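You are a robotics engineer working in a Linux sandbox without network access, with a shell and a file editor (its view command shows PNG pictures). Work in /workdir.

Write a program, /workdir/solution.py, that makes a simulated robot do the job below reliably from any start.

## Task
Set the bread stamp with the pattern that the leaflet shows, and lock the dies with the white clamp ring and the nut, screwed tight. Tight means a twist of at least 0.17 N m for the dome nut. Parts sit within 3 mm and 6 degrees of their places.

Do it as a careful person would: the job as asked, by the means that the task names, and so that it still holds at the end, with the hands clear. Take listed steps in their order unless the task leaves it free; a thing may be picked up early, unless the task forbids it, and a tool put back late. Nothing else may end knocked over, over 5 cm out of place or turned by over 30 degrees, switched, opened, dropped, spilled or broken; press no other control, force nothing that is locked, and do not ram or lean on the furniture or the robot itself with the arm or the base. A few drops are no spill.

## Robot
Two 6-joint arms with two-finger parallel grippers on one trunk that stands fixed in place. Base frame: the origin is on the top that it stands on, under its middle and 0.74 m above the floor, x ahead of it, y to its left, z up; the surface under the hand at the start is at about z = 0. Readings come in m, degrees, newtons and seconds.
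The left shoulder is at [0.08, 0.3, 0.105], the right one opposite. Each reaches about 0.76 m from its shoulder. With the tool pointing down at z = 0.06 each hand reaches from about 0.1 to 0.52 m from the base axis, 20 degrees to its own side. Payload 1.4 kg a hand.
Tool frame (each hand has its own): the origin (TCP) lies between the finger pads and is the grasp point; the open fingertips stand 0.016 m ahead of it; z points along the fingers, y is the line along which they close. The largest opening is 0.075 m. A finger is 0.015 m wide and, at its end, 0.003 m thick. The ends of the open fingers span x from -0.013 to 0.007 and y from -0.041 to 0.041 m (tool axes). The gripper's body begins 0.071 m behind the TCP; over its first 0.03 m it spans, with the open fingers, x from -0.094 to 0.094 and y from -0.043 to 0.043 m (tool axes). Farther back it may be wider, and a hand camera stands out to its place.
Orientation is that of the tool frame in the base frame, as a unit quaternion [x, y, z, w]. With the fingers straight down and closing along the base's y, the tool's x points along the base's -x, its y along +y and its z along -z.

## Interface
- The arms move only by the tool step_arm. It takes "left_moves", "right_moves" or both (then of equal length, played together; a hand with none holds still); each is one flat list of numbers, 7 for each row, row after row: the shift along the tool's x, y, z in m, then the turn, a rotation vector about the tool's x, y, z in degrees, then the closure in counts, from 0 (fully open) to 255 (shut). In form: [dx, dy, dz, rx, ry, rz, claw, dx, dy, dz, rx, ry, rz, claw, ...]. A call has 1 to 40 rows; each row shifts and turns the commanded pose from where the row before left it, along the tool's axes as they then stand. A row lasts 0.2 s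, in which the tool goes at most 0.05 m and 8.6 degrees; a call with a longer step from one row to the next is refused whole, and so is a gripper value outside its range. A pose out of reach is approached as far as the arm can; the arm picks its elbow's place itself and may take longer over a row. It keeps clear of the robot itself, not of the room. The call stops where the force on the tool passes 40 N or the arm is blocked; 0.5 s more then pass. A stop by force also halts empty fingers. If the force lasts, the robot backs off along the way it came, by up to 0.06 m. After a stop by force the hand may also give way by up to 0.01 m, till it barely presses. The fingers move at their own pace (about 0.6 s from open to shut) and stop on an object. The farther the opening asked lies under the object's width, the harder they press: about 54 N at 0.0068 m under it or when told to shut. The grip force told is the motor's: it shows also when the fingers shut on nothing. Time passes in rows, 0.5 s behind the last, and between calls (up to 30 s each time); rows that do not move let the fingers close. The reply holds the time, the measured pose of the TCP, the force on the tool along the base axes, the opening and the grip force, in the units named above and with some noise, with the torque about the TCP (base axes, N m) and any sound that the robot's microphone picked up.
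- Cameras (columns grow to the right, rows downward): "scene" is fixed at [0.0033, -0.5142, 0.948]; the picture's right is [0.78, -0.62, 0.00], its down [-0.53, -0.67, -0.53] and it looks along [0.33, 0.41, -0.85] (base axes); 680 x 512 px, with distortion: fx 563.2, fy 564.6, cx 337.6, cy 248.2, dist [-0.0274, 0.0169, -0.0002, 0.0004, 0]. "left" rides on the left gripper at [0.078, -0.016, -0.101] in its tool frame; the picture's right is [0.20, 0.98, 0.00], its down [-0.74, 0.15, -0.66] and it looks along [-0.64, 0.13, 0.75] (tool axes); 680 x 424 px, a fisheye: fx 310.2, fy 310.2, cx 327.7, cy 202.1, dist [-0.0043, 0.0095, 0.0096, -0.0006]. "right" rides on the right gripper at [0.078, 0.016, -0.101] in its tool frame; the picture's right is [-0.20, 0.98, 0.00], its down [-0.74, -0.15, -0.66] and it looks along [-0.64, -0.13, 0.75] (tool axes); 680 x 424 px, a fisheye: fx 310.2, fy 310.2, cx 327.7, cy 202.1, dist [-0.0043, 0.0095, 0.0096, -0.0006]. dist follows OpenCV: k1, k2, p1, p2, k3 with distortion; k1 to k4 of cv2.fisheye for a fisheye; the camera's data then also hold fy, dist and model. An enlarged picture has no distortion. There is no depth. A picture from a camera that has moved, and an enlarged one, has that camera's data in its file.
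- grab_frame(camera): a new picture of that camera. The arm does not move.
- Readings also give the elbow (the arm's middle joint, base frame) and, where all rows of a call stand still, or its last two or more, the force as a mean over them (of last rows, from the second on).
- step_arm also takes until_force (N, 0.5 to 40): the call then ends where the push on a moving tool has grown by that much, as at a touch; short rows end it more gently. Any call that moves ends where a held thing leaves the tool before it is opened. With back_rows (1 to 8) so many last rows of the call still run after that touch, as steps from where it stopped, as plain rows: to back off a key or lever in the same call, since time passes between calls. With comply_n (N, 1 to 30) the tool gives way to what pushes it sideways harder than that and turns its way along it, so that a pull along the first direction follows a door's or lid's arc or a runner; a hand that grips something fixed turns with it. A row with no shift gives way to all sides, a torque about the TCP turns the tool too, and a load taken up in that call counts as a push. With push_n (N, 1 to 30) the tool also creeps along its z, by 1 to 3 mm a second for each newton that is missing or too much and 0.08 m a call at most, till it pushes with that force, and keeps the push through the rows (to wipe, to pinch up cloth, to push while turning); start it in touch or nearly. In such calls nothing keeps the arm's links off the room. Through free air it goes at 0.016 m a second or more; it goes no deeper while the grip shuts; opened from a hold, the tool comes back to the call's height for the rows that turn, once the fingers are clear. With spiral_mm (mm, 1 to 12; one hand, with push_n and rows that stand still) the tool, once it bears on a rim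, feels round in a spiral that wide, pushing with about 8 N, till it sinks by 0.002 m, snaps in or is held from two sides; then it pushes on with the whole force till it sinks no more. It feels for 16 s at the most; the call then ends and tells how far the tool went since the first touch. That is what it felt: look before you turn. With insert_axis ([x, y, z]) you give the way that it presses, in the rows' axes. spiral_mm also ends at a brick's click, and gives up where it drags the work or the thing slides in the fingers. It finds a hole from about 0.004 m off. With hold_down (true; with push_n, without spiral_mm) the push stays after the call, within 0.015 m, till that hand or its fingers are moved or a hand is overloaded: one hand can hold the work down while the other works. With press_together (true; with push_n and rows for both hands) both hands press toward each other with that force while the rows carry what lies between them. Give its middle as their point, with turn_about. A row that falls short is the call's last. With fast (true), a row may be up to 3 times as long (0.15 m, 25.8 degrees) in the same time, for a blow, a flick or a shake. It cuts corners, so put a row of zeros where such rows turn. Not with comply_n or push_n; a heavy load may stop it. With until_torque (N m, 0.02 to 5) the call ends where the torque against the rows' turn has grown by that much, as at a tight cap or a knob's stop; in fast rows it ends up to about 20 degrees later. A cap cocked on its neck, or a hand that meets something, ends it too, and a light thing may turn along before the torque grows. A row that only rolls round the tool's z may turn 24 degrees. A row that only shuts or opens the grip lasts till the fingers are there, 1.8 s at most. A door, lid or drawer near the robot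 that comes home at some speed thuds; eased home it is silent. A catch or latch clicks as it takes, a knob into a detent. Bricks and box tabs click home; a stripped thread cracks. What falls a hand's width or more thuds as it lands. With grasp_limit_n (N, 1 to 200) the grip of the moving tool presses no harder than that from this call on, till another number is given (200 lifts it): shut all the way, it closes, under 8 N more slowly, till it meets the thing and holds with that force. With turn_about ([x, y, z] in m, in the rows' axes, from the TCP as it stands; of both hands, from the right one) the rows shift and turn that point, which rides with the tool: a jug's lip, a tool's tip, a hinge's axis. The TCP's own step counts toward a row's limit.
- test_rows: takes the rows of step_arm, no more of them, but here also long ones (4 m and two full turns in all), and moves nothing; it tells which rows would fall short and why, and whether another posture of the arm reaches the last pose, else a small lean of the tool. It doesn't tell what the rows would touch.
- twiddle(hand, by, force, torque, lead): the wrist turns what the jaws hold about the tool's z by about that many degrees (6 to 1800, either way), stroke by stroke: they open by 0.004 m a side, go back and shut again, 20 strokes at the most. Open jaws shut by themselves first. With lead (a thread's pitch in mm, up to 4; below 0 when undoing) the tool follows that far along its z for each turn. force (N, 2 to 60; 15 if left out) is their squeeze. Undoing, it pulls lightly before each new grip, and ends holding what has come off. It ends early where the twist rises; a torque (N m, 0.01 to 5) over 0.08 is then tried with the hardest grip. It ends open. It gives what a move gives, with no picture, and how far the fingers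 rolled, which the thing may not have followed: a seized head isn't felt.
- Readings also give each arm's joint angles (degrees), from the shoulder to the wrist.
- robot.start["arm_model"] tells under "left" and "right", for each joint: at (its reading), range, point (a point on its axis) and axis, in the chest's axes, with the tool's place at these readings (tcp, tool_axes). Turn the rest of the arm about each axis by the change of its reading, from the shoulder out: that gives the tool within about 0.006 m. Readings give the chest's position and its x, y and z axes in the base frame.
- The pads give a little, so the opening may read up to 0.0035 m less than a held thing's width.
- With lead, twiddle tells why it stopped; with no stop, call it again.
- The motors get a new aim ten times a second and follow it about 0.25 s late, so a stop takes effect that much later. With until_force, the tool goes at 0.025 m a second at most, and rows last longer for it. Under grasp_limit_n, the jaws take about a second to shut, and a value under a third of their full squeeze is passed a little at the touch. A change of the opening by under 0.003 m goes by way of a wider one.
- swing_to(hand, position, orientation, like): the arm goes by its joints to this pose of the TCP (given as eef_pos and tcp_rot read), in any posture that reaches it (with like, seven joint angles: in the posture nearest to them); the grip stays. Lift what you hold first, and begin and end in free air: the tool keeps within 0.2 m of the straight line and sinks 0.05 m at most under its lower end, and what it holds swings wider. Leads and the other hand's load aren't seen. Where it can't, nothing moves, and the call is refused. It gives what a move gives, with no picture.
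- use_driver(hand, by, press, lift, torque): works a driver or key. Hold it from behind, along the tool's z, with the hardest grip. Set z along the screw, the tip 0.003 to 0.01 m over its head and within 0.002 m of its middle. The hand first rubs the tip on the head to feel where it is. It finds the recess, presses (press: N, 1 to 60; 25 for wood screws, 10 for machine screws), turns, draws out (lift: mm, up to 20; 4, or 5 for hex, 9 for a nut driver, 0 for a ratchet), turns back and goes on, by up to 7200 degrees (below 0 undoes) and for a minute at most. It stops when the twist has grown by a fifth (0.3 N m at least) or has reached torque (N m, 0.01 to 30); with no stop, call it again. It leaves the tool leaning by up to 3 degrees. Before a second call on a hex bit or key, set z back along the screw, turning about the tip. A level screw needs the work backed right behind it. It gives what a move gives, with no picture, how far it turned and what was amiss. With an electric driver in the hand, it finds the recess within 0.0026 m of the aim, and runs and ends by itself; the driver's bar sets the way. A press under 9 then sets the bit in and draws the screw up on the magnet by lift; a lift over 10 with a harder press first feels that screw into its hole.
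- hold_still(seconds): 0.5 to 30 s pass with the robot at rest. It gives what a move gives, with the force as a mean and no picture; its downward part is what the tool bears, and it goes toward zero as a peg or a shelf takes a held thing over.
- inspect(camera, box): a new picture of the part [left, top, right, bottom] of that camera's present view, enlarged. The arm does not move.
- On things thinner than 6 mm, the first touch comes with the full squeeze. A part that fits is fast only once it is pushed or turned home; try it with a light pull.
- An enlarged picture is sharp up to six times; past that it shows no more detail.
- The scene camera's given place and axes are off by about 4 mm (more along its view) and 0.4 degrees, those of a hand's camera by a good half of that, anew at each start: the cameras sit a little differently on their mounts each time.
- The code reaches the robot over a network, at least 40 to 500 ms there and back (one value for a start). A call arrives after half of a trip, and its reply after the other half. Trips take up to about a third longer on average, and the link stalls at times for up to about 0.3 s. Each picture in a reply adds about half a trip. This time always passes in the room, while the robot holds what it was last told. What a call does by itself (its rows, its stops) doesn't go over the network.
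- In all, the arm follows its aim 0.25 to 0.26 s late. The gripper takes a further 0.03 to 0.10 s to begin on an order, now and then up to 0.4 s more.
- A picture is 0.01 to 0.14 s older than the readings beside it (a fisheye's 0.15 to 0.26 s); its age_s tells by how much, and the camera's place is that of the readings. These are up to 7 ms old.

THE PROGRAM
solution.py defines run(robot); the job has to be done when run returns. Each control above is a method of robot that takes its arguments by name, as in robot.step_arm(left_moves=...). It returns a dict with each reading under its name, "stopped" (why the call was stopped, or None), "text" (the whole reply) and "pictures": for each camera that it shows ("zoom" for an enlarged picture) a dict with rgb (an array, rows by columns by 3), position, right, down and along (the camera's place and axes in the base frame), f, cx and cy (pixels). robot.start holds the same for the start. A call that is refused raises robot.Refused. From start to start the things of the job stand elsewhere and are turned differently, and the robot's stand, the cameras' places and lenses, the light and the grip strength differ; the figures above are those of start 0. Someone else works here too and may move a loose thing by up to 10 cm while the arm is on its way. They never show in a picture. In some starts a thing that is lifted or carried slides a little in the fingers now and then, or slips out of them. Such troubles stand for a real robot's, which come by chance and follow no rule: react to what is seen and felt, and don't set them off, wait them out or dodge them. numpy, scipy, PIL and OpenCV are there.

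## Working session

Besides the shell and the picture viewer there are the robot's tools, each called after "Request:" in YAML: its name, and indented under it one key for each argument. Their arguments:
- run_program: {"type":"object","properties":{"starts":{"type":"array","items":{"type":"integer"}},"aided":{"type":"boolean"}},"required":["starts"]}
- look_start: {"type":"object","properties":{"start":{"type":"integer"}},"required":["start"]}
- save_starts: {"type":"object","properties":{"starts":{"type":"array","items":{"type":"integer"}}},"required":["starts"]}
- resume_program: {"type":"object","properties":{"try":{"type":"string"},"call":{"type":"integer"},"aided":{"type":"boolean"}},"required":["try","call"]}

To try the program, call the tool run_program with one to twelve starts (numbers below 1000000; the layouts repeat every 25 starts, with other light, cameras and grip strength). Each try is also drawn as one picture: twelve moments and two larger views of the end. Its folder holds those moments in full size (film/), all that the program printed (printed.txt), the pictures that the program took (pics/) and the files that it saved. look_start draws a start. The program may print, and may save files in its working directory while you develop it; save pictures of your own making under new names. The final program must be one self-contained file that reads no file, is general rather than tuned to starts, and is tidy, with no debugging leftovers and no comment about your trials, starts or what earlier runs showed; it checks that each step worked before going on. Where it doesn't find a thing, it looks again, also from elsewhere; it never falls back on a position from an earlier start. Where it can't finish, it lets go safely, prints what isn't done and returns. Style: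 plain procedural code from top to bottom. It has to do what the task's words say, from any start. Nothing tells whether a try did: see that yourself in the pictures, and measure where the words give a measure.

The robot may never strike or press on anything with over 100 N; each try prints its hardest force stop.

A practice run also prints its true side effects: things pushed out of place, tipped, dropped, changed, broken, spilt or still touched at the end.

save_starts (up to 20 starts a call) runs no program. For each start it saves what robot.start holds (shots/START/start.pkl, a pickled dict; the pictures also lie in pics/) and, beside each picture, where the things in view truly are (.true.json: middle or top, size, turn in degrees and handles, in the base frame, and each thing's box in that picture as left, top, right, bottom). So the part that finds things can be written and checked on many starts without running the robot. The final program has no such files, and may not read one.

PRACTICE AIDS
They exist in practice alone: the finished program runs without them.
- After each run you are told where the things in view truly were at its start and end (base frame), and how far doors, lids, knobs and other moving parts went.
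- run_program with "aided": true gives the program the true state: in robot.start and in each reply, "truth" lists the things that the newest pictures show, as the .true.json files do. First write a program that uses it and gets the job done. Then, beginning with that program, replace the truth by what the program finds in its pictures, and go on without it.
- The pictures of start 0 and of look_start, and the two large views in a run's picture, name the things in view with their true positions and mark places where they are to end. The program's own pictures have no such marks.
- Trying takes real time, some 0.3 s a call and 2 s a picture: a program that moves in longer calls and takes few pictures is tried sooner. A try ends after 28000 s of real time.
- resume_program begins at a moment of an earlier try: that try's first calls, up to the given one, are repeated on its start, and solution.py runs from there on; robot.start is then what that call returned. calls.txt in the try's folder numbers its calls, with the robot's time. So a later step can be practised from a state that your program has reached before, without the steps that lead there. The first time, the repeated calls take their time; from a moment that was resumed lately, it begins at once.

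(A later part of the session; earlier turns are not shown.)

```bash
            resists = not drive(job, arm, path[1:], until_torque=0.13)
            drag += [arm["moment"][2]] * (not resists)
        done = np.argmin(abs(path - arm["q"]).max(1))
        turned += max(done * STROKE_STEP, 60)
        trace("  stroke", turned, height / MM, resists, arm["width"] / MM, arm["force"], arm["moment"] * 100)
        set_fingers(job, arm, NUT_OPENING)
        if not tight:
            drive(job, arm, paced(arm, [arm["aim"], *path[done::-1]], 0.03))
            set_aim(job, arm, path[0])
    lift(job, arm, 0.04)
    return tight


E
cat > src/90_run.py <<'E'
# ---------------------------------------------------------------- the job

def new_camera(start, name):
    grey = grey_of(start["pictures"][name])
    lens = make_view(start["pictures"][name], grey)
    return dict(name=name, grey=grey, lens=lens, pose=lens["pose"])


def new_arm(start, name):
    camera = new_camera(start, name)
    read = pose(Rotation.from_quat(start[name + "_tcp_rot"]).as_matrix(), start[name + "_eef_pos"])
    foot, mount = np.array([0.06, 0.3 if name == "left" else -0.3, 0.105]), inv(read) @ camera["pose"]
    q, width = solve(foot, read), start[name + "_width"]
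    return dict(camera, foot=foot, mirror=np.array([-1, 1, 1, 1, -1, -1]) if name == "left" else 1, told_mount=mount,
                mount=mount, error=np.zeros(9), sightings=[], home=q, q=q, aim=q, width=width, asked_width=width,
                held=None, grip=None)


def assemble(job):
    """Do the job. Returns what is left undone, or None."""
    if not find_head_and_leaflet(job):
        return "nothing is set: the stamp head or the leaflet was not found"
    if not all(learn_arm(job, arm) for arm in job["arms"]):
        return "nothing is set: a hand's camera could not make out the stamp head"
    agree_on_origin(job)
    steps = read_steps(job)
    if steps is None:
        return "nothing is set: the leaflet could not be read"
    make_room_for(job, job["scene"])
    scan(job, job["scene"], {**{kind: max(2, job["printed"][:6].count(kind)) for kind in DIES}, "clamp ring": 1, "nut": 1})
    trace("SURVEY", job["head"][:3, 3] / MM, bearing(job["head"][:, 0]), job["leaflet"][:3, 3] / MM, len(job["parts"]))
    for index, (kind, pocket) in enumerate(steps):
        part = set_part(job, kind, pocket)
        if part is None:
            return "not set: " + ", ".join(kind for kind, _ in steps[index:])
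    for _ in range(4):
        if screw_down(job, part):
            return None
        if not is_seated(job, nearest_arm(job, job["head"][:3, 3]), part, inv(job["head"]) @ part["pose"]):
            part = set_part(job, "nut", None)
            if part is None:
                return "the nut is not on the stud"
    return "the nut is not tight"


def run(robot):
    robot = trace_robot(robot)
    start = robot.start
    arms = [new_arm(start, "left"), new_arm(start, "right")]
    job = dict(robot=robot, arms=arms, scene=new_camera(start, "scene"), head=None, leaflet=None, printed=[None] * 9,
               parts=[], handled=False, table=[arm["foot"][:2] for arm in arms])
    try:
        undone = assemble(job)
    except robot.Refused as refusal:
        undone = f"the stamp is unfinished, because the robot refused a move ({refusal})"
    for arm in arms:
        if arm["held"] is not None:
            put_down(job, arm, None)
        park(job, arm)
    trace("END", undone)
    print(f"Not done: {undone}." if undone else "The dies are set and locked, and the nut is tight.")
E
python - <<'E'
s=open('src/70_plan.py').read()
s=s.replace("NUT_STARTED, NUT_HOME, NUT_OPENING = 24.7 * MM, 18.5 * MM, 34 * MM","CLAMP_HOME, NUT_STARTED, NUT_HOME = 8.53 * MM, 24.7 * MM, 18.5 * MM  # heights in the head's frame\nNUT_OPENING = 34 * MM\nSTROKE_STEP = 7.5").replace("np.arange(360, 0, -7.5)","np.arange(360, 0, -STROKE_STEP)")
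open('src/70_plan.py','w').write(s)
s=open('src/60_survey.py').read()
s=s.replace('''arm = min(job["arms"], key=lambda arm: norm(arm["foot"] - place))''','arm = nearest_arm(job, place)').replace('''def count_of''','''def nearest_arm(job, place):
    return min(job["arms"], key=lambda arm: norm(arm["foot"] - place))


def count_of''')
open('src/60_survey.py','w').write(s)
s=open('dev/trace.py').read()
s=s.replace("    raw=cv2.imencode('.jpg',im,[1,95])[1]\n","").replace("('left_','right_','chest','time')","('left_','right_','chest','time','left joints','right joints')")
open('dev/trace.py','w').write(s)
E
cat > build.sh <<'E'
#!/bin/bash
# build.sh dev | final
cd /workdir
if [ "$1" = final ]; then cat src/*.py | grep -vE '^\s*(trace(_fit|_move)?\(|robot = trace_robot)' > solution.py
else cat dev/trace.py src/*.py $2 > solution.py; fi
python -m py_compile solution.py && wc -l solution.py
E
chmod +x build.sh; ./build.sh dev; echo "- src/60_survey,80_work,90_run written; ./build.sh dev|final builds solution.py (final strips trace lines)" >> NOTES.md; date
```

```text
1643 solution.py
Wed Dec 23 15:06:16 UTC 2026
```

Request:
run_program:
  starts: [104,105,107,102]

```text
start 104: the program ran to its end; ended at 594 s after 510 calls; force stops 0; side effects: none; picture: runs/013_start104/film.png
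truly, at the start (base frame, m): ring die middle [0.519, 0.177, 0.01], turned 36.0 degrees; leaf die middle [0.332, 0.204, 0.01], turned 175.0 degrees; sun die middle [0.168, -0.132, 0.01], turned -144.0 degrees; sun die middle [0.239, 0.004, 0.01], turned 0.0 degrees; leaf die middle [0.288, -0.289, 0.01], turned -19.0 degrees; ring die middle [0.458, -0.163, 0.01], turned -94.0 degrees; clamp ring middle [0.32, 0.118, 0.005], turned -38.0 degrees; dome nut middle [0.413, -0.5, 0.01], turned -4.0 degrees; block die middle [0.381, -0.342, 0.01], turned 110.0 degrees; stamp head middle [0.34, -0.12, 0.054], turned -90.0 degrees; stamp leaflet middle [0.629, -0.12, 0.133], turned -90.0 degrees; block die middle [0.367, 0.014, 0.01], turned 160.0 degrees
truly, at the end (base frame, m): ring die middle [0.519, 0.177, 0.01], turned 36.0 degrees; leaf die middle [0.34, -0.088, 0.084], turned 90.0 degrees; sun die middle [0.366, -0.135, 0.084], turned -30.0 degrees; sun die middle [0.239, 0.003, 0.01], turned 1.0 degrees; leaf die middle [0.34, -0.15, 0.084], turned -90.0 degrees; ring die middle [0.458, -0.163, 0.01], turned -94.0 degrees; clamp ring middle [0.32, 0.118, 0.005], turned -38.0 degrees; dome nut middle [0.413, -0.5, 0.01], turned -4.0 degrees; block die middle [0.381, -0.342, 0.01], turned 110.0 degrees; stamp head middle [0.34, -0.12, 0.054], turned -90.0 degrees; block die middle [0.367, 0.014, 0.01], turned 160.0 degrees; stamp leaflet middle [0.629, -0.12, 0.133], turned -90.0 degrees
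Not done: not set: sun die, ring die, ring die, clamp ring, nut.

start 105: the program ran to its end; ended at 1147 s after 877 calls; force stops 2, the hardest at 72 N; side effects: none; picture: runs/013_start105/film.png
truly, at the start (base frame, m): ring die middle [0.368, 0.287, 0.01], turned 130.0 degrees; leaf die middle [0.446, 0.136, 0.01], turned 176.0 degrees; sun die middle [0.342, -0.165, 0.01], turned -151.0 degrees; sun die middle [0.222, -0.099, 0.01], turned 151.0 degrees; leaf die middle [0.457, -0.309, 0.01], turned 55.0 degrees; ring die middle [0.41, -0.14, 0.01], turned -112.0 degrees; clamp ring middle [0.312, -0.011, 0.005], turned 140.0 degrees; dome nut middle [0.762, -0.339, 0.01], turned 103.0 degrees; stamp head middle [0.467, -0.057, 0.054], turned -45.0 degrees; block die middle [0.391, 0.057, 0.01], turned -155.0 degrees; block die middle [0.652, -0.185, 0.01], turned 155.0 degrees; stamp leaflet middle [0.663, 0.129, 0.133], turned -46.0 degrees
truly, at the end (base frame, m): ring die middle [0.186, 0.006, 0.01], turned 162.0 degrees; leaf die middle [0.445, -0.035, 0.084], turned 136.0 degrees; sun die middle [0.436, -0.066, 0.084], turned -165.0 degrees; sun die middle [0.497, -0.049, 0.084], turned 15.0 degrees; leaf die middle [0.489, -0.079, 0.084], turned -44.0 degrees; ring die middle [0.411, -0.14, 0.01], turned -112.0 degrees; clamp ring middle [0.342, -0.017, 0.005], turned 133.0 degrees; dome nut middle [0.762, -0.339, 0.01], turned 103.0 degrees; block die middle [0.391, 0.057, 0.01], turned -155.0 degrees; stamp head middle [0.467, -0.057, 0.054], turned -45.0 degrees
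Not done: not set: ring die, ring die, clamp ring, nut.

start 107: the program ran to its end; ended at 728 s after 537 calls; force stops 0; side effects: none; picture: runs/013_start107/film.png
truly, at the start (base frame, m): ring die middle [0.497, 0.149, 0.01], turned -89.0 degrees; leaf die middle [0.487, 0.077, 0.01], turned -108.0 degrees; sun die middle [0.424, -0.095, 0.01], turned 128.0 degrees; sun die middle [0.066, 0.104, 0.01], turned 84.0 degrees; leaf die middle [0.729, 0.088, 0.01], turned -9.0 degrees; ring die middle [0.4, 0.205, 0.01], turned 105.0 degrees; clamp ring middle [0.141, 0.146, 0.005], turned 59.0 degrees; dome nut middle [0.64, 0.032, 0.01], turned 162.0 degrees; stamp leaflet middle [0.37, 0.379, 0.133], turned 0.0 degrees; stamp head middle [0.37, 0.09, 0.054], turned 0.0 degrees; block die middle [0.236, 0.117, 0.01], turned -110.0 degrees; block die middle [0.592, 0.131, 0.01], turned -160.0 degrees
truly, at the end (base frame, m): ring die middle [0.497, 0.149, 0.01], turned -89.0 degrees; leaf die middle [0.401, 0.09, 0.084], turned 0.0 degrees; sun die middle [0.424, -0.095, 0.01], turned 128.0 degrees; sun die middle [0.066, 0.104, 0.01], turned 84.0 degrees; leaf die middle [0.273, -0.019, 0.011], turned 152.0 degrees; ring die middle [0.4, 0.205, 0.01], turned 105.0 degrees; clamp ring middle [0.141, 0.146, 0.005], turned 59.0 degrees; dome nut middle [0.64, 0.032, 0.01], turned 162.0 degrees; stamp leaflet middle [0.37, 0.379, 0.133], turned 0.0 degrees; block die middle [0.236, 0.117, 0.01], turned -110.0 degrees; stamp head middle [0.37, 0.09, 0.054], turned 0.0 degrees; block die middle [0.592, 0.131, 0.01], turned -160.0 degrees
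Not done: not set: leaf die, sun die, sun die, ring die, ring die, clamp ring, nut.

start 102: the program ran to its end; ended at 730 s after 634 calls; force stops 0; side effects: none; picture: runs/013_start102/film.png
truly, at the start (base frame, m): ring die middle [0.547, 0.08, 0.01], turned 155.0 degrees; leaf die middle [0.558, -0.131, 0.01], turned 108.0 degrees; sun die middle [0.319, -0.142, 0.01], turned 166.0 degrees; sun die middle [0.295, -0.044, 0.01], turned -121.0 degrees; leaf die middle [0.444, -0.485, 0.01], turned -32.0 degrees; ring die middle [0.432, -0.253, 0.01], turned 33.0 degrees; clamp ring middle [0.377, 0.258, 0.005], turned 102.0 degrees; dome nut middle [0.413, -0.395, 0.01], turned -38.0 degrees; block die middle [0.481, -0.342, 0.01], turned 110.0 degrees; stamp head middle [0.44, -0.12, 0.054], turned -90.0 degrees; block die middle [0.467, 0.014, 0.01], turned 160.0 degrees; stamp leaflet middle [0.705, -0.169, 0.133], turned -90.0 degrees
truly, at the end (base frame, m): ring die middle [0.412, -0.135, 0.084], turned -151.0 degrees; leaf die middle [0.44, -0.089, 0.084], turned 89.0 degrees; sun die middle [0.413, -0.104, 0.084], turned 148.0 degrees; sun die middle [0.466, -0.137, 0.084], turned -31.0 degrees; leaf die middle [0.438, -0.151, 0.084], turned -91.0 degrees; ring die middle [0.467, -0.106, 0.084], turned 29.0 degrees; clamp ring middle [0.44, -0.12, 0.088], turned 2.0 degrees; dome nut middle [0.44, -0.12, 0.108], turned -164.0 degrees; stamp head middle [0.44, -0.12, 0.054], turned -92.0 degrees; block die middle [0.481, -0.342, 0.01], turned 110.0 degrees; block die middle [0.467, 0.014, 0.01], turned 160.0 degrees
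Not done: the nut is not tight.
```

```bash
cd /workdir && ls && ls runs | tail -20 && wc -l src/*.py && ls runs/013_start104
```

```text
__pycache__
build.sh
dev
pics
runs
shots
solution.py
src
start0
002_start1
004_start4
005_start4
006_start29
006_start4
006_start54
007_start29
007_start4
008_start4
009_start29
009_start4
009_start54
010_start4
010_start54
011_start54
012_start54
013_start102
013_start104
013_start105
013_start107
   70 src/10_base.py
   36 src/20_shape_tools.py
   68 src/25_shapes.py
  187 src/30_fit.py
  201 src/40_arm.py
  120 src/50_motion.py
  212 src/55_look.py
  277 src/60_survey.py
  130 src/70_plan.py
  248 src/80_work.py
   61 src/90_run.py
 1610 total
calls.txt
f001.jpg
f002.jpg
f003.jpg
f004.jpg
f005.jpg
f006.jpg
f007.jpg
f008.jpg
f009.jpg
f010.jpg
f011.jpg
f012.jpg
f013.jpg
f014.jpg
f015.jpg
f016.jpg
f017.jpg
f018.jpg
f019.jpg
f020.jpg
f021.jpg
f022.jpg
f023.jpg
f024.jpg
f025.jpg
f026.jpg
f027.jpg
f028.jpg
f029.jpg
f030.jpg
f031.jpg
f032.jpg
f033.jpg
f034.jpg
f035.jpg
f036.jpg
f037.jpg
f038.jpg
f039.jpg
f040.jpg
f041.jpg
f042.jpg
f043.jpg
f044.jpg
f045.jpg
f046.jpg
f047.jpg
f048.jpg
f049.jpg
f050.jpg
f051.jpg
f052.jpg
f053.jpg
f054.jpg
f055.jpg
f056.jpg
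f057.jpg
f058.jpg
f059.jpg
f060.jpg
f061.jpg
f062.jpg
f063.jpg
f064.jpg
f065.jpg
f066.jpg
f067.jpg
f068.jpg
f069.jpg
f070.jpg
f071.jpg
f072.jpg
f073.jpg
f074.jpg
f075.jpg
f076.jpg
f077.jpg
f078.jpg
f079.jpg
f080.jpg
f081.jpg
f082.jpg
f083.jpg
f084.jpg
f085.jpg
f086.jpg
f087.jpg
f088.jpg
f089.jpg
f090.jpg
f091.jpg
f092.jpg
f093.jpg
f094.jpg
f095.jpg
f096.jpg
f097.jpg
f098.jpg
f099.jpg
f100.jpg
f101.jpg
f102.jpg
f103.jpg
f104.jpg
f105.jpg
f106.jpg
f107.jpg
f108.jpg
f109.jpg
f110.jpg
f111.jpg
f112.jpg
f113.jpg
f114.jpg
f115.jpg
f116.jpg
f117.jpg
f118.jpg
f119.jpg
f120.jpg
f121.jpg
f122.jpg
f123.jpg
f124.jpg
f125.jpg
f126.jpg
f127.jpg
f128.jpg
f129.jpg
f130.jpg
f131.jpg
f132.jpg
f133.jpg
f134.jpg
f135.jpg
f136.jpg
f137.jpg
f138.jpg
f139.jpg
f140.jpg
f141.jpg
f142.jpg
f143.jpg
f144.jpg
f145.jpg
f146.jpg
f147.jpg
f148.jpg
f149.jpg
f150.jpg
f151.jpg
f152.jpg
f153.jpg
f154.jpg
f155.jpg
f156.jpg
f157.jpg
f158.jpg
f159.jpg
f160.jpg
f161.jpg
f162.jpg
f163.jpg
f164.jpg
f165.jpg
f166.jpg
f167.jpg
f168.jpg
film
film.png
fits.pkl
out.txt
pics
printed.txt
solution.py
```

```bash
cd /workdir && cat src/10_base.py src/20_shape_tools.py src/25_shapes.py
```

```text
import cv2
import numpy as np
from scipy.optimize import least_squares
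from scipy.spatial import ConvexHull
from scipy.spatial.distance import cdist
from scipy.spatial.transform import Rotation

MM = 0.001
inv = np.linalg.inv
norm = np.linalg.norm


# ---------------------------------------------------------------- poses (4 x 4 matrices, angles in degrees)

def pose(rotation=np.eye(3), position=(0, 0, 0)):
    T = np.eye(4)
    T[:3, :3], T[:3, 3] = rotation, position
    return T


def shift(x, y, z):
    return pose(position=(x, y, z))


def turn(x, y, z):
    return pose(cv2.Rodrigues(np.radians([float(x), float(y), float(z)]))[0])


def spin(axis, degrees):
    """Turns about x, y or z (axis 0, 1 or 2), one for each of the angles."""
    T = np.zeros(np.shape(degrees) + (4, 4)) + np.eye(4)
    i, j, a = (axis + 1) % 3, (axis + 2) % 3, np.radians(degrees)
    T[..., i, i], T[..., j, j], T[..., j, i], T[..., i, j] = np.cos(a), np.cos(a), np.sin(a), -np.sin(a)
    return T


def turn_of(T):
    return Rotation.from_matrix(T[..., :3, :3]).as_rotvec(degrees=True)


def turn_onto(a, b):
    """The shortest turn that takes direction a to direction b."""
    axis = np.cross(a, b)
    return turn(*axis / (norm(axis) + 1e-12) * np.degrees(np.arctan2(norm(axis), np.dot(a, b))))


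def apply(T, points):
    return np.asarray(points, float) @ T[:3, :3].T + T[:3, 3]


def unit(v):
    return v / (norm(v, axis=-1, keepdims=True) + 1e-12)


def wrap(angle, period=360):
    return (angle + period / 2) % period - period / 2


def bearing(v):
    return np.degrees(np.arctan2(v[1], v[0]))


def tilt_of(T):
    return np.degrees(np.arccos(np.clip(T[..., 2, 2], -1, 1)))


def ramp(x, zero, one):
    return np.clip((x - zero) / (one - zero), 0, 1)


# ---------------------------------------------------------------- shapes of the things (given in mm)

def circle(radius, count, inner=None, x=0):
    """A regular polygon; with inner, every second corner lies at that radius."""
    a = np.arange(count) * 2 * np.pi / count
    r = np.where(np.arange(count) % 2, inner or radius, radius)
    return np.c_[x + r * np.cos(a), r * np.sin(a)]


def rectangle(x, y):
    return np.array([[x, y], [-x, y], [-x, -y], [x, -y]], float)


def level(outline, z):
    return np.c_[outline, np.full(len(outline), z)] * MM


def loop(points):
    return np.stack([points, np.roll(points, -1, 0)], 1)


def solid(low, high, slack=0.15):
    """A body between two outlines. It hides what lies behind its hull, less the slack."""
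    planes = np.unique(np.round(ConvexHull(np.r_[low, high]).equations, 6), axis=0)
    planes[:, 3] += np.where(abs(planes[:, 2]) > 0.99, 0.1, slack) * MM
    return dict(low=low, high=high, planes=planes)


def prism(outline, bottom, top, slack=0.15):
    return solid(level(outline, bottom), level(outline, top), slack)


def piece(colour, solids, edges):
    return dict(colour=colour, solids=solids, edges=np.concatenate(edges))


def placed(shape, T):
    """The same shape, given in another frame."""
    back = inv(T)
    return [dict(part, edges=apply(T, part["edges"]),
                 solids=[dict(low=apply(T, body["low"]), high=apply(T, body["high"]), planes=body["planes"] @ back)
                         for body in part["solids"]]) for part in shape]


def die_shape(colour, boss, top=19.54, slack=0.15, marks=()):
    """A wedge with a raised motif. The origin lies under the motif; x points away from the wedge's tip."""
    a = np.radians(np.linspace(-27.77, 27.77, 7))
    wedge = np.r_[[[12.11, -4.65]], 50 * np.c_[np.cos(a), np.sin(a)], [[12.11, 4.65]]] - [MOTIF_RADIUS / MM, 0]
    outlines = [(wedge, 0), (wedge, 8.43), (boss, 8.28), (boss, top), *((mark, top) for mark in marks)]
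    return [piece(colour, [prism(wedge, 0, 8.43), prism(boss, 8.43, top, slack)],
                  [loop(level(*outline)) for outline in outlines])]


def sunk(shape):
    """The shape without the edges of its underside, which a pocket hides."""
    return [dict(part, edges=part["edges"][part["edges"][:, 0, 2] > 0]) for part in shape]


def head_shape():
    """The origin lies on the stud's axis, level with the pockets' floor; x points through a pocket."""
    circles = [(56, 72, 8), (56, 72, -8.91), (51.6, 72, 8), (10.29, 24, 8.53)]
    rib = MM * np.array([[[13, 0, 5.36], [46, 0, 5.36]], [[15, 1.56, 3.94], [44, 1.56, 3.94]],
                         [[15, -1.56, 3.94], [44, -1.56, 3.94]]])
    edges = [loop(level(circle(radius, count), z)) for radius, count, z in circles]
    edges += [apply(spin(2, 30 + 60 * k), rib) for k in range(6)]
    return [piece("brown", [prism(circle(56, 72), -8.91, 0), prism(circle(11.58, 24), 0, 7.3)], edges),
            piece("steel", [prism(circle(2.98, 24), 8.53, 28.63)], [loop(level(circle(2.09, 12), STUD_TOP / MM))])]


def clamp_shape():
    rim = circle(20, 32, 19.23)
    return [piece("white", [prism(rim, 0, 8.98, 0.9)],
                  [loop(level(rim, 0)), loop(level(rim, 8.98)), loop(level(circle(4.28, 16), 9.58))])]


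def nut_shape():
    knurl = circle(12, 40, 11.27)
    dome = solid(level(circle(11, 20), 15.43), level(circle(9.5, 20), 18.43))
    return [piece("brass", [prism(knurl, 4.5, 15.43, 1), dome], [loop(level(knurl, 4.5)), loop(level(knurl, 15.43))])]


def finger_shape(width):
    """Both fingers, in the tool's frame."""
    sections = [MM * np.array([[front, inner, z], [front, outer, z], [back, outer_back, z], [back, inner, z]])
                for z, front, back, inner, outer, outer_back in FINGER_SECTIONS]
    shape = []
    for side in (1, -1):
        tip, middle, root = ((section + [0, width / 2, 0]) * [1, side, 1] for section in sections)
        shape.append(piece("grey", [solid(tip, middle), solid(middle, root)], [loop(tip)]))
    return shape


HEAD_HEIGHT = 74.5 * MM
STUD_TOP = 29.53 * MM
MOTIF_RADIUS = 35.4 * MM
FINGER_SECTIONS = [(16, 6, -6.25, 0, 2.83, 2.5), (-10, 5.92, -28.3, 0.67, 7.46, 6), (-50, 9, -64.4, 3.2, 27.6, 20)]
LEAF_OUTLINE = np.sign(circle(1, 16)) * abs(circle(1, 16)) ** [1, 1.44] * [12.1, 7.05]
SHAPES = {"leaf die": die_shape("green", LEAF_OUTLINE),
          "sun die": die_shape("yellow", circle(10.42, 16, 7.91), slack=2),
          "ring die": die_shape("red", circle(9.63, 32), top=18.82, marks=[circle(5.52, 24)]),
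          "block die": die_shape("blue", rectangle(7, 7)),
          "clamp ring": clamp_shape(), "nut": nut_shape(), "head": head_shape()}
```

```bash
cd /workdir && cat src/30_fit.py src/40_arm.py
```

```text
# ---------------------------------------------------------------- fitting a shape to a picture

HUES = {"red": (-15, 13), "brown": (17, 33), "yellow": (36, 66), "brass": (33, 62), "green": (78, 140),
        "blue": (195, 240)}


def make_view(picture, grey):
    """A picture with its colour cast taken out, and the camera's pose as reported."""
    raw = cv2.GaussianBlur(picture["rgb"].astype(np.float32), (0, 0), 0.7)
    burnt = ramp(raw.min(2, keepdims=True), 200, 250)
    rgb = (raw / (grey + burnt * (1 - grey))).astype(np.float32)
    axes = np.array([picture["right"], picture["down"], picture["along"]]).T
    return dict(picture, rgb=rgb, hsv=cv2.cvtColor(cv2.GaussianBlur(rgb, (0, 0), 0.7) / 255, cv2.COLOR_RGB2HSV),
                pose=pose(Rotation.from_matrix(axes).as_matrix(), picture["position"]))


def project(view, points):
    """Pixels of points that are given in the camera's frame."""
    x, y, z = np.moveaxis(np.asarray(points, float), -1, 0)
    k = view.get("dist", (0, 0, 0, 0))
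    if view.get("model") == "fisheye":
        r = np.hypot(x, y) + 1e-12
        a = np.minimum(np.arctan2(r, z), 1.5)
        scale = a * (1 + k[0] * a ** 2 + k[1] * a ** 4 + k[2] * a ** 6 + k[3] * a ** 8) / r
    else:
        z = np.maximum(z, 1e-3)
        r2 = np.minimum((x * x + y * y) / (z * z), 3)
        scale = (1 + k[0] * r2 + k[1] * r2 * r2) / z
    return np.stack([view["cx"] + view["f"] * x * scale, view["cy"] + view.get("fy", view["f"]) * y * scale], -1)


def in_picture(view, pixels, border=3):
    return ((pixels >= border) & (pixels < np.array(view["rgb"].shape[1::-1]) - border - 1)).all(-1)


def sample(image, pixels):
    pixels = np.clip(pixels, -1e4, 1e4).astype(np.float32)
    return cv2.remap(image, pixels[..., 0], pixels[..., 1], cv2.INTER_LINEAR, borderMode=cv2.BORDER_REPLICATE)


def likeness(view, colour):
    """How much each pixel looks like that colour, from 0 to 1."""
    if colour not in view:
        hue, saturation, value = np.moveaxis(view["hsv"], -1, 0)
        if colour in HUES:
            low, high = HUES[colour]
            like = ramp(abs(wrap(hue - (low + high) / 2)) - (high - low) / 2, 3, -1)
            like = like * ramp(saturation, 0.12, 0.24) * ramp(value, 0.04, 0.1)
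        else:
            like = ramp(saturation, 0.36, 0.22)
            if colour == "white":
                like = like * ramp(value, 0.2, 0.95)
        view[colour] = like.astype(np.float32)
    return view[colour]


def hidden(points, shape, T, grow=0.0):
    """Which points (camera frame) lie behind the shape that stands at T."""
    back = inv(T)
    local = apply(back, points)
    rays = unit(back[:3, 3] - local)
    result = np.zeros(len(points), bool)
    for body in (body for part in shape for body in part["solids"]):
        normals, offsets = body["planes"][:, :3], body["planes"][:, 3] - grow
        slope = rays @ normals.T + 1e-12
        cut = -(local @ normals.T + offsets) / slope
        result |= np.where(slope > 0, cut, 1).min(1) > np.where(slope < 0, cut, 0).max(1).clip(0.2 * MM)
    return result


def silhouette(view, shape, T, scale=1.0):
    mask = np.zeros([int(n * scale) for n in view["rgb"].shape[:2]], np.uint8)
    for body in (body for part in shape for body in part["solids"]):
        pixels = (project(view, apply(T, [body["low"], body["high"]])) + 0.5) * scale - 0.5
        low, high = np.round(np.clip(pixels, -4000, 4000) * 8).astype(np.int32)
        for face in [low, high, *np.stack([low, high, np.roll(high, 1, 0), np.roll(low, 1, 0)], 1)]:
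            cv2.fillPoly(mask, [face], 1, shift=3)
    return mask


def edge_points(view, shape, T, blockers, spacing):
    """Points on the visible edges (shape frame), the edges' directions, and which piece each belongs to."""
    eye = inv(T)[:3, 3]
    segments, owner = [], []
    for index, part in enumerate(shape):
        found = [part["edges"]]
        for body in part["solids"]:
            low, high = body["low"], body["high"]
            facing = (np.cross(np.roll(low, -1, 0) - low, high - low) * (eye - low)).sum(1) > 0
            found.append(np.stack([low, high], 1)[facing != np.roll(facing, 1)])
        segments.append(np.concatenate(found))
        owner.append(np.full(len(segments[-1]), index))
    segments, owner = np.concatenate(segments), np.concatenate(owner)
    ends = project(view, apply(T, segments))
    run = np.r_[0, np.cumsum(norm(ends[:, 1] - ends[:, 0], axis=1).clip(1e-3, 2000))]
    index, share = np.divmod(np.interp(np.arange(spacing / 2, run[-1], spacing), run, np.arange(len(run))), 1)
    index = index.astype(int)
    along = segments[index, 1] - segments[index, 0]
    points = segments[index, 0] + along * share[:, None]
    seen = apply(T, points)
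    keep = in_picture(view, project(view, seen)) & ~hidden(seen, shape, T)
    if "open" in view and len(seen):
        keep &= sample(view["open"], project(view, seen)[None])[0] > 0.5
    for other, place, grow in blockers:
        keep &= ~hidden(seen, other, place, grow)
    return points[keep], unit(along[keep]), owner[index][keep]


def edge_matches(view, shape, T, points, along, owner, reach):
    """Across each edge point: the normal, and the offsets and weights of the picture's four likeliest edges."""
    pixels = project(view, apply(T, points))
    tangent = unit(project(view, apply(T, points + along * 1e-4)) - pixels)
    normal = np.c_[tangent[:, 1], -tangent[:, 0]]
    steps = np.arange(-reach - 4, reach + 5.0)
    line = pixels[:, None] + normal[:, None] * steps[:, None]
    profile = sum(sample(view["rgb"], line + k * tangent[:, None]) for k in (-1.5, 0, 1.5)) / 3
    change = norm(profile[:, 2:] - profile[:, :-2], axis=2) / (profile[:, 1:-1].mean(2) + 60)
    before, middle, after = change[:, 2:-4], change[:, 3:-3], change[:, 4:-2]
    weight = np.sqrt(ramp(middle, 0.025, 0.2)) * (middle >= before) * (middle > after)
    for index, part in enumerate(shape):
        mine = owner == index
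        if part["colour"] in HUES and mine.any():
            like = sample(likeness(view, part["colour"]), line[mine])
            maybe = 0.1 + 0.9 * np.maximum(like, ramp(profile[mine].max(2), 215, 250))
            covered = sample(silhouette(view, [part], T), line[mine][:, [reach + 1, reach + 7]]) > 0
            for side, cut in enumerate((slice(1, -7), slice(7, -1))):
                weight[mine] *= np.where(covered[:, side, None], maybe[:, cut], 1 - 0.6 * like[:, cut])
    weight *= in_picture(view, line[:, 4:-4])
    offset = steps[4:-4] + 0.5 * (before - after) / np.minimum(before - 2 * middle + after, -1e-6)
    best = np.argsort(-weight, axis=1)[:, :4]
    return normal, np.take_along_axis(offset, best, 1), np.take_along_axis(weight, best, 1)


def fit(view, shape, T, blockers=(), spread=(0.01, 3.0), reaches=(24, 12, 5, 3)):
    """Refine the pose T (camera frame) on the picture's edges.

    spread tells how far T may be off (m, degrees). Returns the pose and the share of its edges that were found.
    """
    first, random, share = T, np.random.default_rng(0), 0.0
    scale = np.repeat([spread[0], np.radians(spread[1])], 3)
    for reach in reaches:
        points, along, owner = edge_points(view, shape, T, blockers, 9 if reach > 6 else 4)
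        if len(points) < 20:
            return T, 0.0
        normal, offset, weight = edge_matches(view, shape, T, points, along, owner, reach)
        seen = apply(T, points)
        pull = view["f"] / seen[:, 2:] * np.c_[normal, -(normal * seen[:, :2]).sum(1) / seen[:, 2]]
        J = np.c_[pull, np.cross(seen - T[:3, 3], pull)] * scale
        prior = np.r_[first[:3, 3] - T[:3, 3], np.radians(turn_of(first @ inv(T)))] / scale
        x = np.zeros((40 if reach > 6 else 1, 6))
        scatter = np.linalg.cholesky(inv(J.T @ J / len(J) / (0.25 * reach) ** 2 + np.eye(6)))
        x[1:] = random.normal(size=(len(x) - 1, 6)) @ scatter.T
        for width in np.geomspace(0.3 * reach + 0.6, 0.06 * reach + 0.9, 8):
            miss = offset - (x @ J.T)[:, :, None]
            trust = weight / (1 + (miss / width) ** 2) ** 2
            pick = trust.argmax(2)[:, :, None]
            trust, miss = (np.take_along_axis(a, pick, 2)[:, :, 0] for a in (trust, miss))
            stiff = 8 * width ** 2
            system = (trust[:, None] * J.T) @ J + stiff * np.eye(6)
            x += np.linalg.solve(system, ((trust * miss) @ J + stiff * (prior - x))[:, :, None])[:, :, 0]
        best = np.argmax(trust.sum(1) - 0.5 * ((x - prior) ** 2).sum(1))
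        step, share = x[best] * scale, np.mean(ramp(trust[best], 0, 0.25))
        T = pose(turn(*np.degrees(step[3:]))[:3, :3] @ T[:3, :3], T[:3, 3] + step[:3])
    return T, share


def align(view, shape, guesses, blockers, reach):
    """Slide each guessed pose across the picture, by up to reach (m), onto the shape's colour. Best first."""
    scale = 0.25
    free = np.ones_like(silhouette(view, [], None, scale), np.float32)
    for other, place, _ in blockers:
        free[silhouette(view, other, place, scale) > 0] = 0
    like = cv2.resize(likeness(view, shape[0]["colour"]), free.shape[::-1], interpolation=cv2.INTER_AREA)
    pad = int(np.clip(reach * view["f"] * scale / max(guesses[0][2, 3], 0.05), 2, 120))
    like, free = np.pad(like * free, pad), np.pad(free, pad)
    results = []
    for T in guesses:
        inside = silhouette(view, shape, T, scale).astype(np.float32)
        band = cv2.dilate(inside, np.ones((3, 3)), iterations=2 + int(0.06 * np.sqrt(inside.sum()))) - inside
        means = [(cv2.matchTemplate(like, m, cv2.TM_CCORR) + rest * 0.15 * m.sum())
                 / (cv2.matchTemplate(free, m, cv2.TM_CCORR) + 0.15 * m.sum() + 1) for m, rest in ((inside, 0), (band, 0.5))]
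        _, score, _, at = cv2.minMaxLoc(means[0] - means[1])
        moved = T[:3, 3] + np.r_[np.array(at) - pad, 0] * T[2, 3] / (view["f"] * scale)
        results.append((score, pose(T[:3, :3], unit(moved) * norm(T[:3, 3]))))
    return [T for _, T in sorted(results, key=lambda result: -result[0])]


# ---------------------------------------------------------------- the arms' geometry

LOWEST = np.array([-140, -60, 23, -86.3, -75, -116])
HIGHEST = np.array([140, 115, 168, 86.3, 75, 116])
RESERVE = 1.4  # degrees between these limits and the joints' ends
FRICTION = np.array([0.07, 0.15, 0.1, 0.38, 0.3, 0.45])  # degrees by which each joint stays behind its aim
FLANGE = spin(1, 180) @ shift(0.044, 0, 0.1663)
SHOULDER = np.eye(6)[1]


def links(foot, q):
    """Poses of the upper arm, the forearm, the wrist and the tool, for one or many sets of joint angles."""
    q = np.moveaxis(q, -1, 0)
    upper = shift(*foot) @ spin(2, q[0]) @ shift(0.02, 0, 0) @ spin(1, q[1])
    fore = upper @ shift(0, 0, 0.264) @ spin(1, q[2])
    wrist = fore @ shift(-0.06, 0, 0.245) @ spin(1, q[3] - 180) @ shift(0, 0, -0.074)
    return upper, fore, wrist, wrist @ spin(0, -q[4]) @ spin(2, -q[5]) @ FLANGE


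def solve(foot, T):
    """Joint angles for one or many tool poses. Out of reach, the elbow comes out straight, beyond its limit."""
    upper, fore, kink = 0.264, np.hypot(0.245, 0.06), np.arctan2(0.06, 0.245)
    wrist = T @ inv(FLANGE)
    x, y, z = np.moveaxis(wrist[..., :3, 3] - foot, -1, 0)
    swing = np.arctan2(y, x)
    R = np.moveaxis(spin(2, -np.degrees(swing)) @ wrist, (-2, -1), (0, 1))
    pitch = np.arctan2(R[0, 2], R[2, 2])
    out, up = np.hypot(x, y) - 0.02 + 0.074 * np.sin(pitch), z + 0.074 * np.cos(pitch)
    bend = np.arccos(np.clip((out ** 2 + up ** 2 - upper ** 2 - fore ** 2) / (2 * upper * fore), -1, 1))
    lean = np.arctan2(out, up) - np.arctan2(fore * np.sin(bend), upper + fore * np.cos(bend))
    return np.degrees(np.stack([swing, lean, bend + kink, pitch + np.pi - lean - bend - kink,
                                np.arcsin(np.clip(R[1, 2], -1, 1)), -np.arctan2(R[1, 0], R[1, 1])], -1))


def tool_at(arm, q):
    """Where the tool truly is at these readings, as far as the arm's error is known."""
    return links(arm["foot"] + arm["error"][6:] * MM, q + arm["error"][:6])[3]


def joints_for(arm, T):
    return solve(arm["foot"] + arm["error"][6:] * MM, T) - arm["error"][:6]


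def joint_room(q):
    return np.minimum(q - LOWEST, HIGHEST - q).min(-1)


def posture(arm, T):
    """Like joints_for, but where a joint would pass its limit, the tool leans a little instead."""
    q = joints_for(arm, T)
    for _ in range(5):
        leaning = tool_at(arm, q.clip(LOWEST, HIGHEST))
        leaning[..., :3, 3] = T[..., :3, 3]
        q = joints_for(arm, leaning)
    return q.clip(LOWEST, HIGHEST)


def raised(arm, q, height):
    """The posture with the tool that much higher, by the shoulder alone: the other joints' friction stays out."""
    lever = norm(tool_at(arm, q)[..., :2, 3] - arm["foot"][:2], axis=-1, keepdims=True) - 0.02
    return q - SHOULDER * np.degrees(height / lever)


def error_at_home(arm):
    return (tool_at(arm, arm["home"]) - links(arm["foot"], arm["home"])[3])[:3, 3]


def calibrate(arm):
    """Fit the joints' zeros and the foot's place to all sightings of things that stand level at a known height."""
    q, seen, place, weight = (np.array(column) for column in zip(*arm["sightings"]))
    usual = np.array([0.7, 0.7, 0.7, 3, 2, 2, 30, 30, 12])

    def misfit(error):
        trial = dict(arm, error=error)
        T = tool_at(trial, q) @ arm["mount"] @ seen
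        off = np.c_[(T - place)[:, :3, 3] / MM, turn_of(T @ inv(place))]
        return np.r_[(off * weight).ravel(), error_at_home(trial) / MM / [20, 20, 8], error / usual]

    arm["error"] = least_squares(misfit, arm["error"], loss="soft_l1", f_scale=2, x_scale=usual, max_nfev=20).x


# ---------------------------------------------------------------- keeping clear

LINK_BALLS = 13  # so many of an arm's balls come before those of its hand


def balls(start, end, radius, count):
    """A chain of balls, given in mm: rows of x, y, z and radius."""
    return np.c_[np.linspace(start, end, count), np.full(count, radius)] * MM


def finger_balls(width):
    half, chains = width / 2 / MM, []
    for side in (1, -1):
        for tip, middle, root in ((4.5, 2, 0), (-4.5, -25, -68)):
            chains.append(balls((tip, side * (half + 1.5), 14.5), (middle, side * (half + 4), -10), 1.5, 5))
            chains[-1][:, 3] = np.linspace(1.5, 5, 5) * MM
            chains.append(balls((middle, side * (half + 4), -10), (root, side * (half + 19), -62), 0, 4)[1:])
            chains[-1][:, 3] = np.linspace(10, 22, 3) * MM
    return np.concatenate(chains)


def arm_balls(arm, q, width, load=()):
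    """Balls that enclose the arm, for each of the postures: centres and radii."""
    camera = apply(arm["mount"], [0, 0, -0.015]) / MM
    hand = [balls((-70, y, -85), (-8, y, -85), 25, 3) for y in (-28, 28)]
    hand += [balls((-44, 0, -115), (-44, 0, -190), 38, 3), balls((0, 0, -125), camera, 15, 5)]
    chains = [balls((0, 0, 60), (0, 0, 264), 48, 5), balls((-55, 0, 20), (-60, 0, 245), 42, 6),
              balls((70, 0, 0), (70, 0, 25), 44, 2), np.concatenate([*hand, finger_balls(width), *load])]
    frames = links(arm["foot"] + arm["error"][6:] * MM, np.atleast_2d(q) + arm["error"][:6])
    centres = [chain[:, :3] @ T[:, :3, :3].transpose(0, 2, 1) + T[:, None, :3, 3] for T, chain in zip(frames, chains)]
    return np.concatenate(centres, 1), np.concatenate(chains)[:, 3]


def corners(shape):
    return np.concatenate([body[end] for part in shape for body in part["solids"] for end in ("low", "high")])


def surroundings(job, ignore=None):
    """Shapes and poses of all that stands on the table."""
    found = [(MAST, np.eye(4))]
    if job["head"] is not None:
        found += [(SHAPES["head"][1:], job["head"]), (STAND, job["head"])]
    if job["leaflet"] is not None:
        found.append((LEAFLET_AND_WALL, job["leaflet"]))
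    return found + [(SHAPES[part["kind"]], part["pose"]) for part in job["parts"]
                    if part is not ignore and part["state"] != "held"]


def gap_to(things, centres, radii, enough=0.05):
    """For each set of balls, the least gap to any of the things."""
    gaps = np.full(centres.shape[:2], enough)
    radii = np.broadcast_to(radii, gaps.shape)
    for shape, T in things:
        local = apply(inv(T), centres)
        for body in (body for part in shape for body in part["solids"]):
            ends = np.r_[body["low"], body["high"]]
            rough = norm(local - local.clip(ends.min(0), ends.max(0)), axis=2)
            near = rough - radii < enough
            fine = (local[near] @ body["planes"][:, :3].T + body["planes"][:, 3]).max(1)
            gaps[near] = np.minimum(gaps[near], np.where(rough[near] > 0, np.maximum(fine, rough[near]), fine) - radii[near])
    return gaps.min(1)


def clearance(job, arm, q, width, ignore=None, load=()):
    """For each posture, the least gap between the arm and the table, the things on it and the other arm."""
    centres, radii = arm_balls(arm, q, width, load)
    gap = np.minimum(gap_to(surroundings(job, ignore), centres, radii), (centres[..., 2] - radii).min(1))
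    hand, size = centres[:, LINK_BALLS:], radii[LINK_BALLS:]
    for other in job["arms"]:
        column = hand - other["foot"]
        column[..., 2] = column[..., 2].clip(0)
        gap = np.minimum(gap, (norm(column, axis=2) - size).min(1) - 0.065)
        if other is not arm:
            theirs, their_radii = arm_balls(other, other["q"], other["width"])
            big, their_big = radii > 0.02, their_radii > 0.004
            apart = cdist(centres[:, big].reshape(-1, 3), theirs[0, their_big]) - their_radii[their_big]
            gap = np.minimum(gap, (apart.min(1).reshape(len(centres), -1) - radii[big]).min(1) - 0.03)
    return gap


def along(stops, step):
    """Postures on straight lines through the stops, without the first; no joint changes by more than step."""
    legs = [np.linspace(a, b, 2 + int(abs(b - a).max() / step))[1:] for a, b in zip(stops, stops[1:])]
    return np.concatenate(legs)


def find_way(job, arm, goal):
    """Stops of a short way to the goal that keeps clear of everything, or None."""
    start, load, random = arm["q"], [], np.random.default_rng(0)
    if arm["held"] is not None:
        points = apply(arm["grip"], hull_of(arm["held"]["kind"]))
        load = [np.c_[points, np.zeros(len(points))]]
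    at_start, at_goal = clearance(job, arm, [start, goal], arm["width"], load=load) - 2 * MM
    ways = [[start, raised(arm, start, a), raised(arm, goal, b), goal]
            for a in (0, 0.03, 0.07, 0.12) for b in (0, 0.03, 0.07, 0.12)]
    for _ in range(300):
        first, last = raised(arm, start, random.uniform(0, 0.1)), raised(arm, goal, random.uniform(0, 0.1))
        aside = random.normal(size=6) * [12, 15, 20, 20, 15, 20] - 15 * SHOULDER
        ways.append([start, first + aside * random.uniform() ** 3, (first + last) / 2 + aside,
                     last + aside * random.uniform() ** 3, goal])
    ways = [way for way in ways if joint_room(np.array(way)).min() >= min(0, joint_room(start), joint_room(goal))]
    ways.sort(key=lambda way: norm(np.diff(way, axis=0) * [1, 1, 1, 0.6, 0.5, 0.3], axis=1).sum())
    for margin in (0.025, 0.012):
        for way in ways:
            path = along(way, 2.5)
            gone = np.cumsum(norm(np.diff(tool_at(arm, np.r_[[start], path])[:, :3, 3], axis=0), axis=1))
            needed = np.minimum(at_start + 0.25 * gone, at_goal + 0.25 * (gone[-1] - gone)).clip(None, margin)
            if all((clearance(job, arm, path[::every], arm["width"], load=load) >= needed[::every]).all()
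                   for every in (5, 1)):
                return way
    return None


MAST = [piece("grey", [prism(circle(50, 12), 0, 70), prism(circle(30, 12), 70, 1000)], [np.zeros((0, 2, 3))])]
STAND = [piece("grey", [prism(rectangle(67, 67), -74.5, -56), prism(rectangle(20, 20), -74.5, -9),
                        prism(circle(56, 24), -9, 7.5)], [np.zeros((0, 2, 3))])]
LEAFLET_AND_WALL = [piece("grey", [solid(level(rectangle(220, 105), 0), level(rectangle(220, 28) + [0, 77], 272)),
                                   prism(rectangle(2000, 50) + [0, 150], 0, 1000)], [np.zeros((0, 2, 3))])]
```

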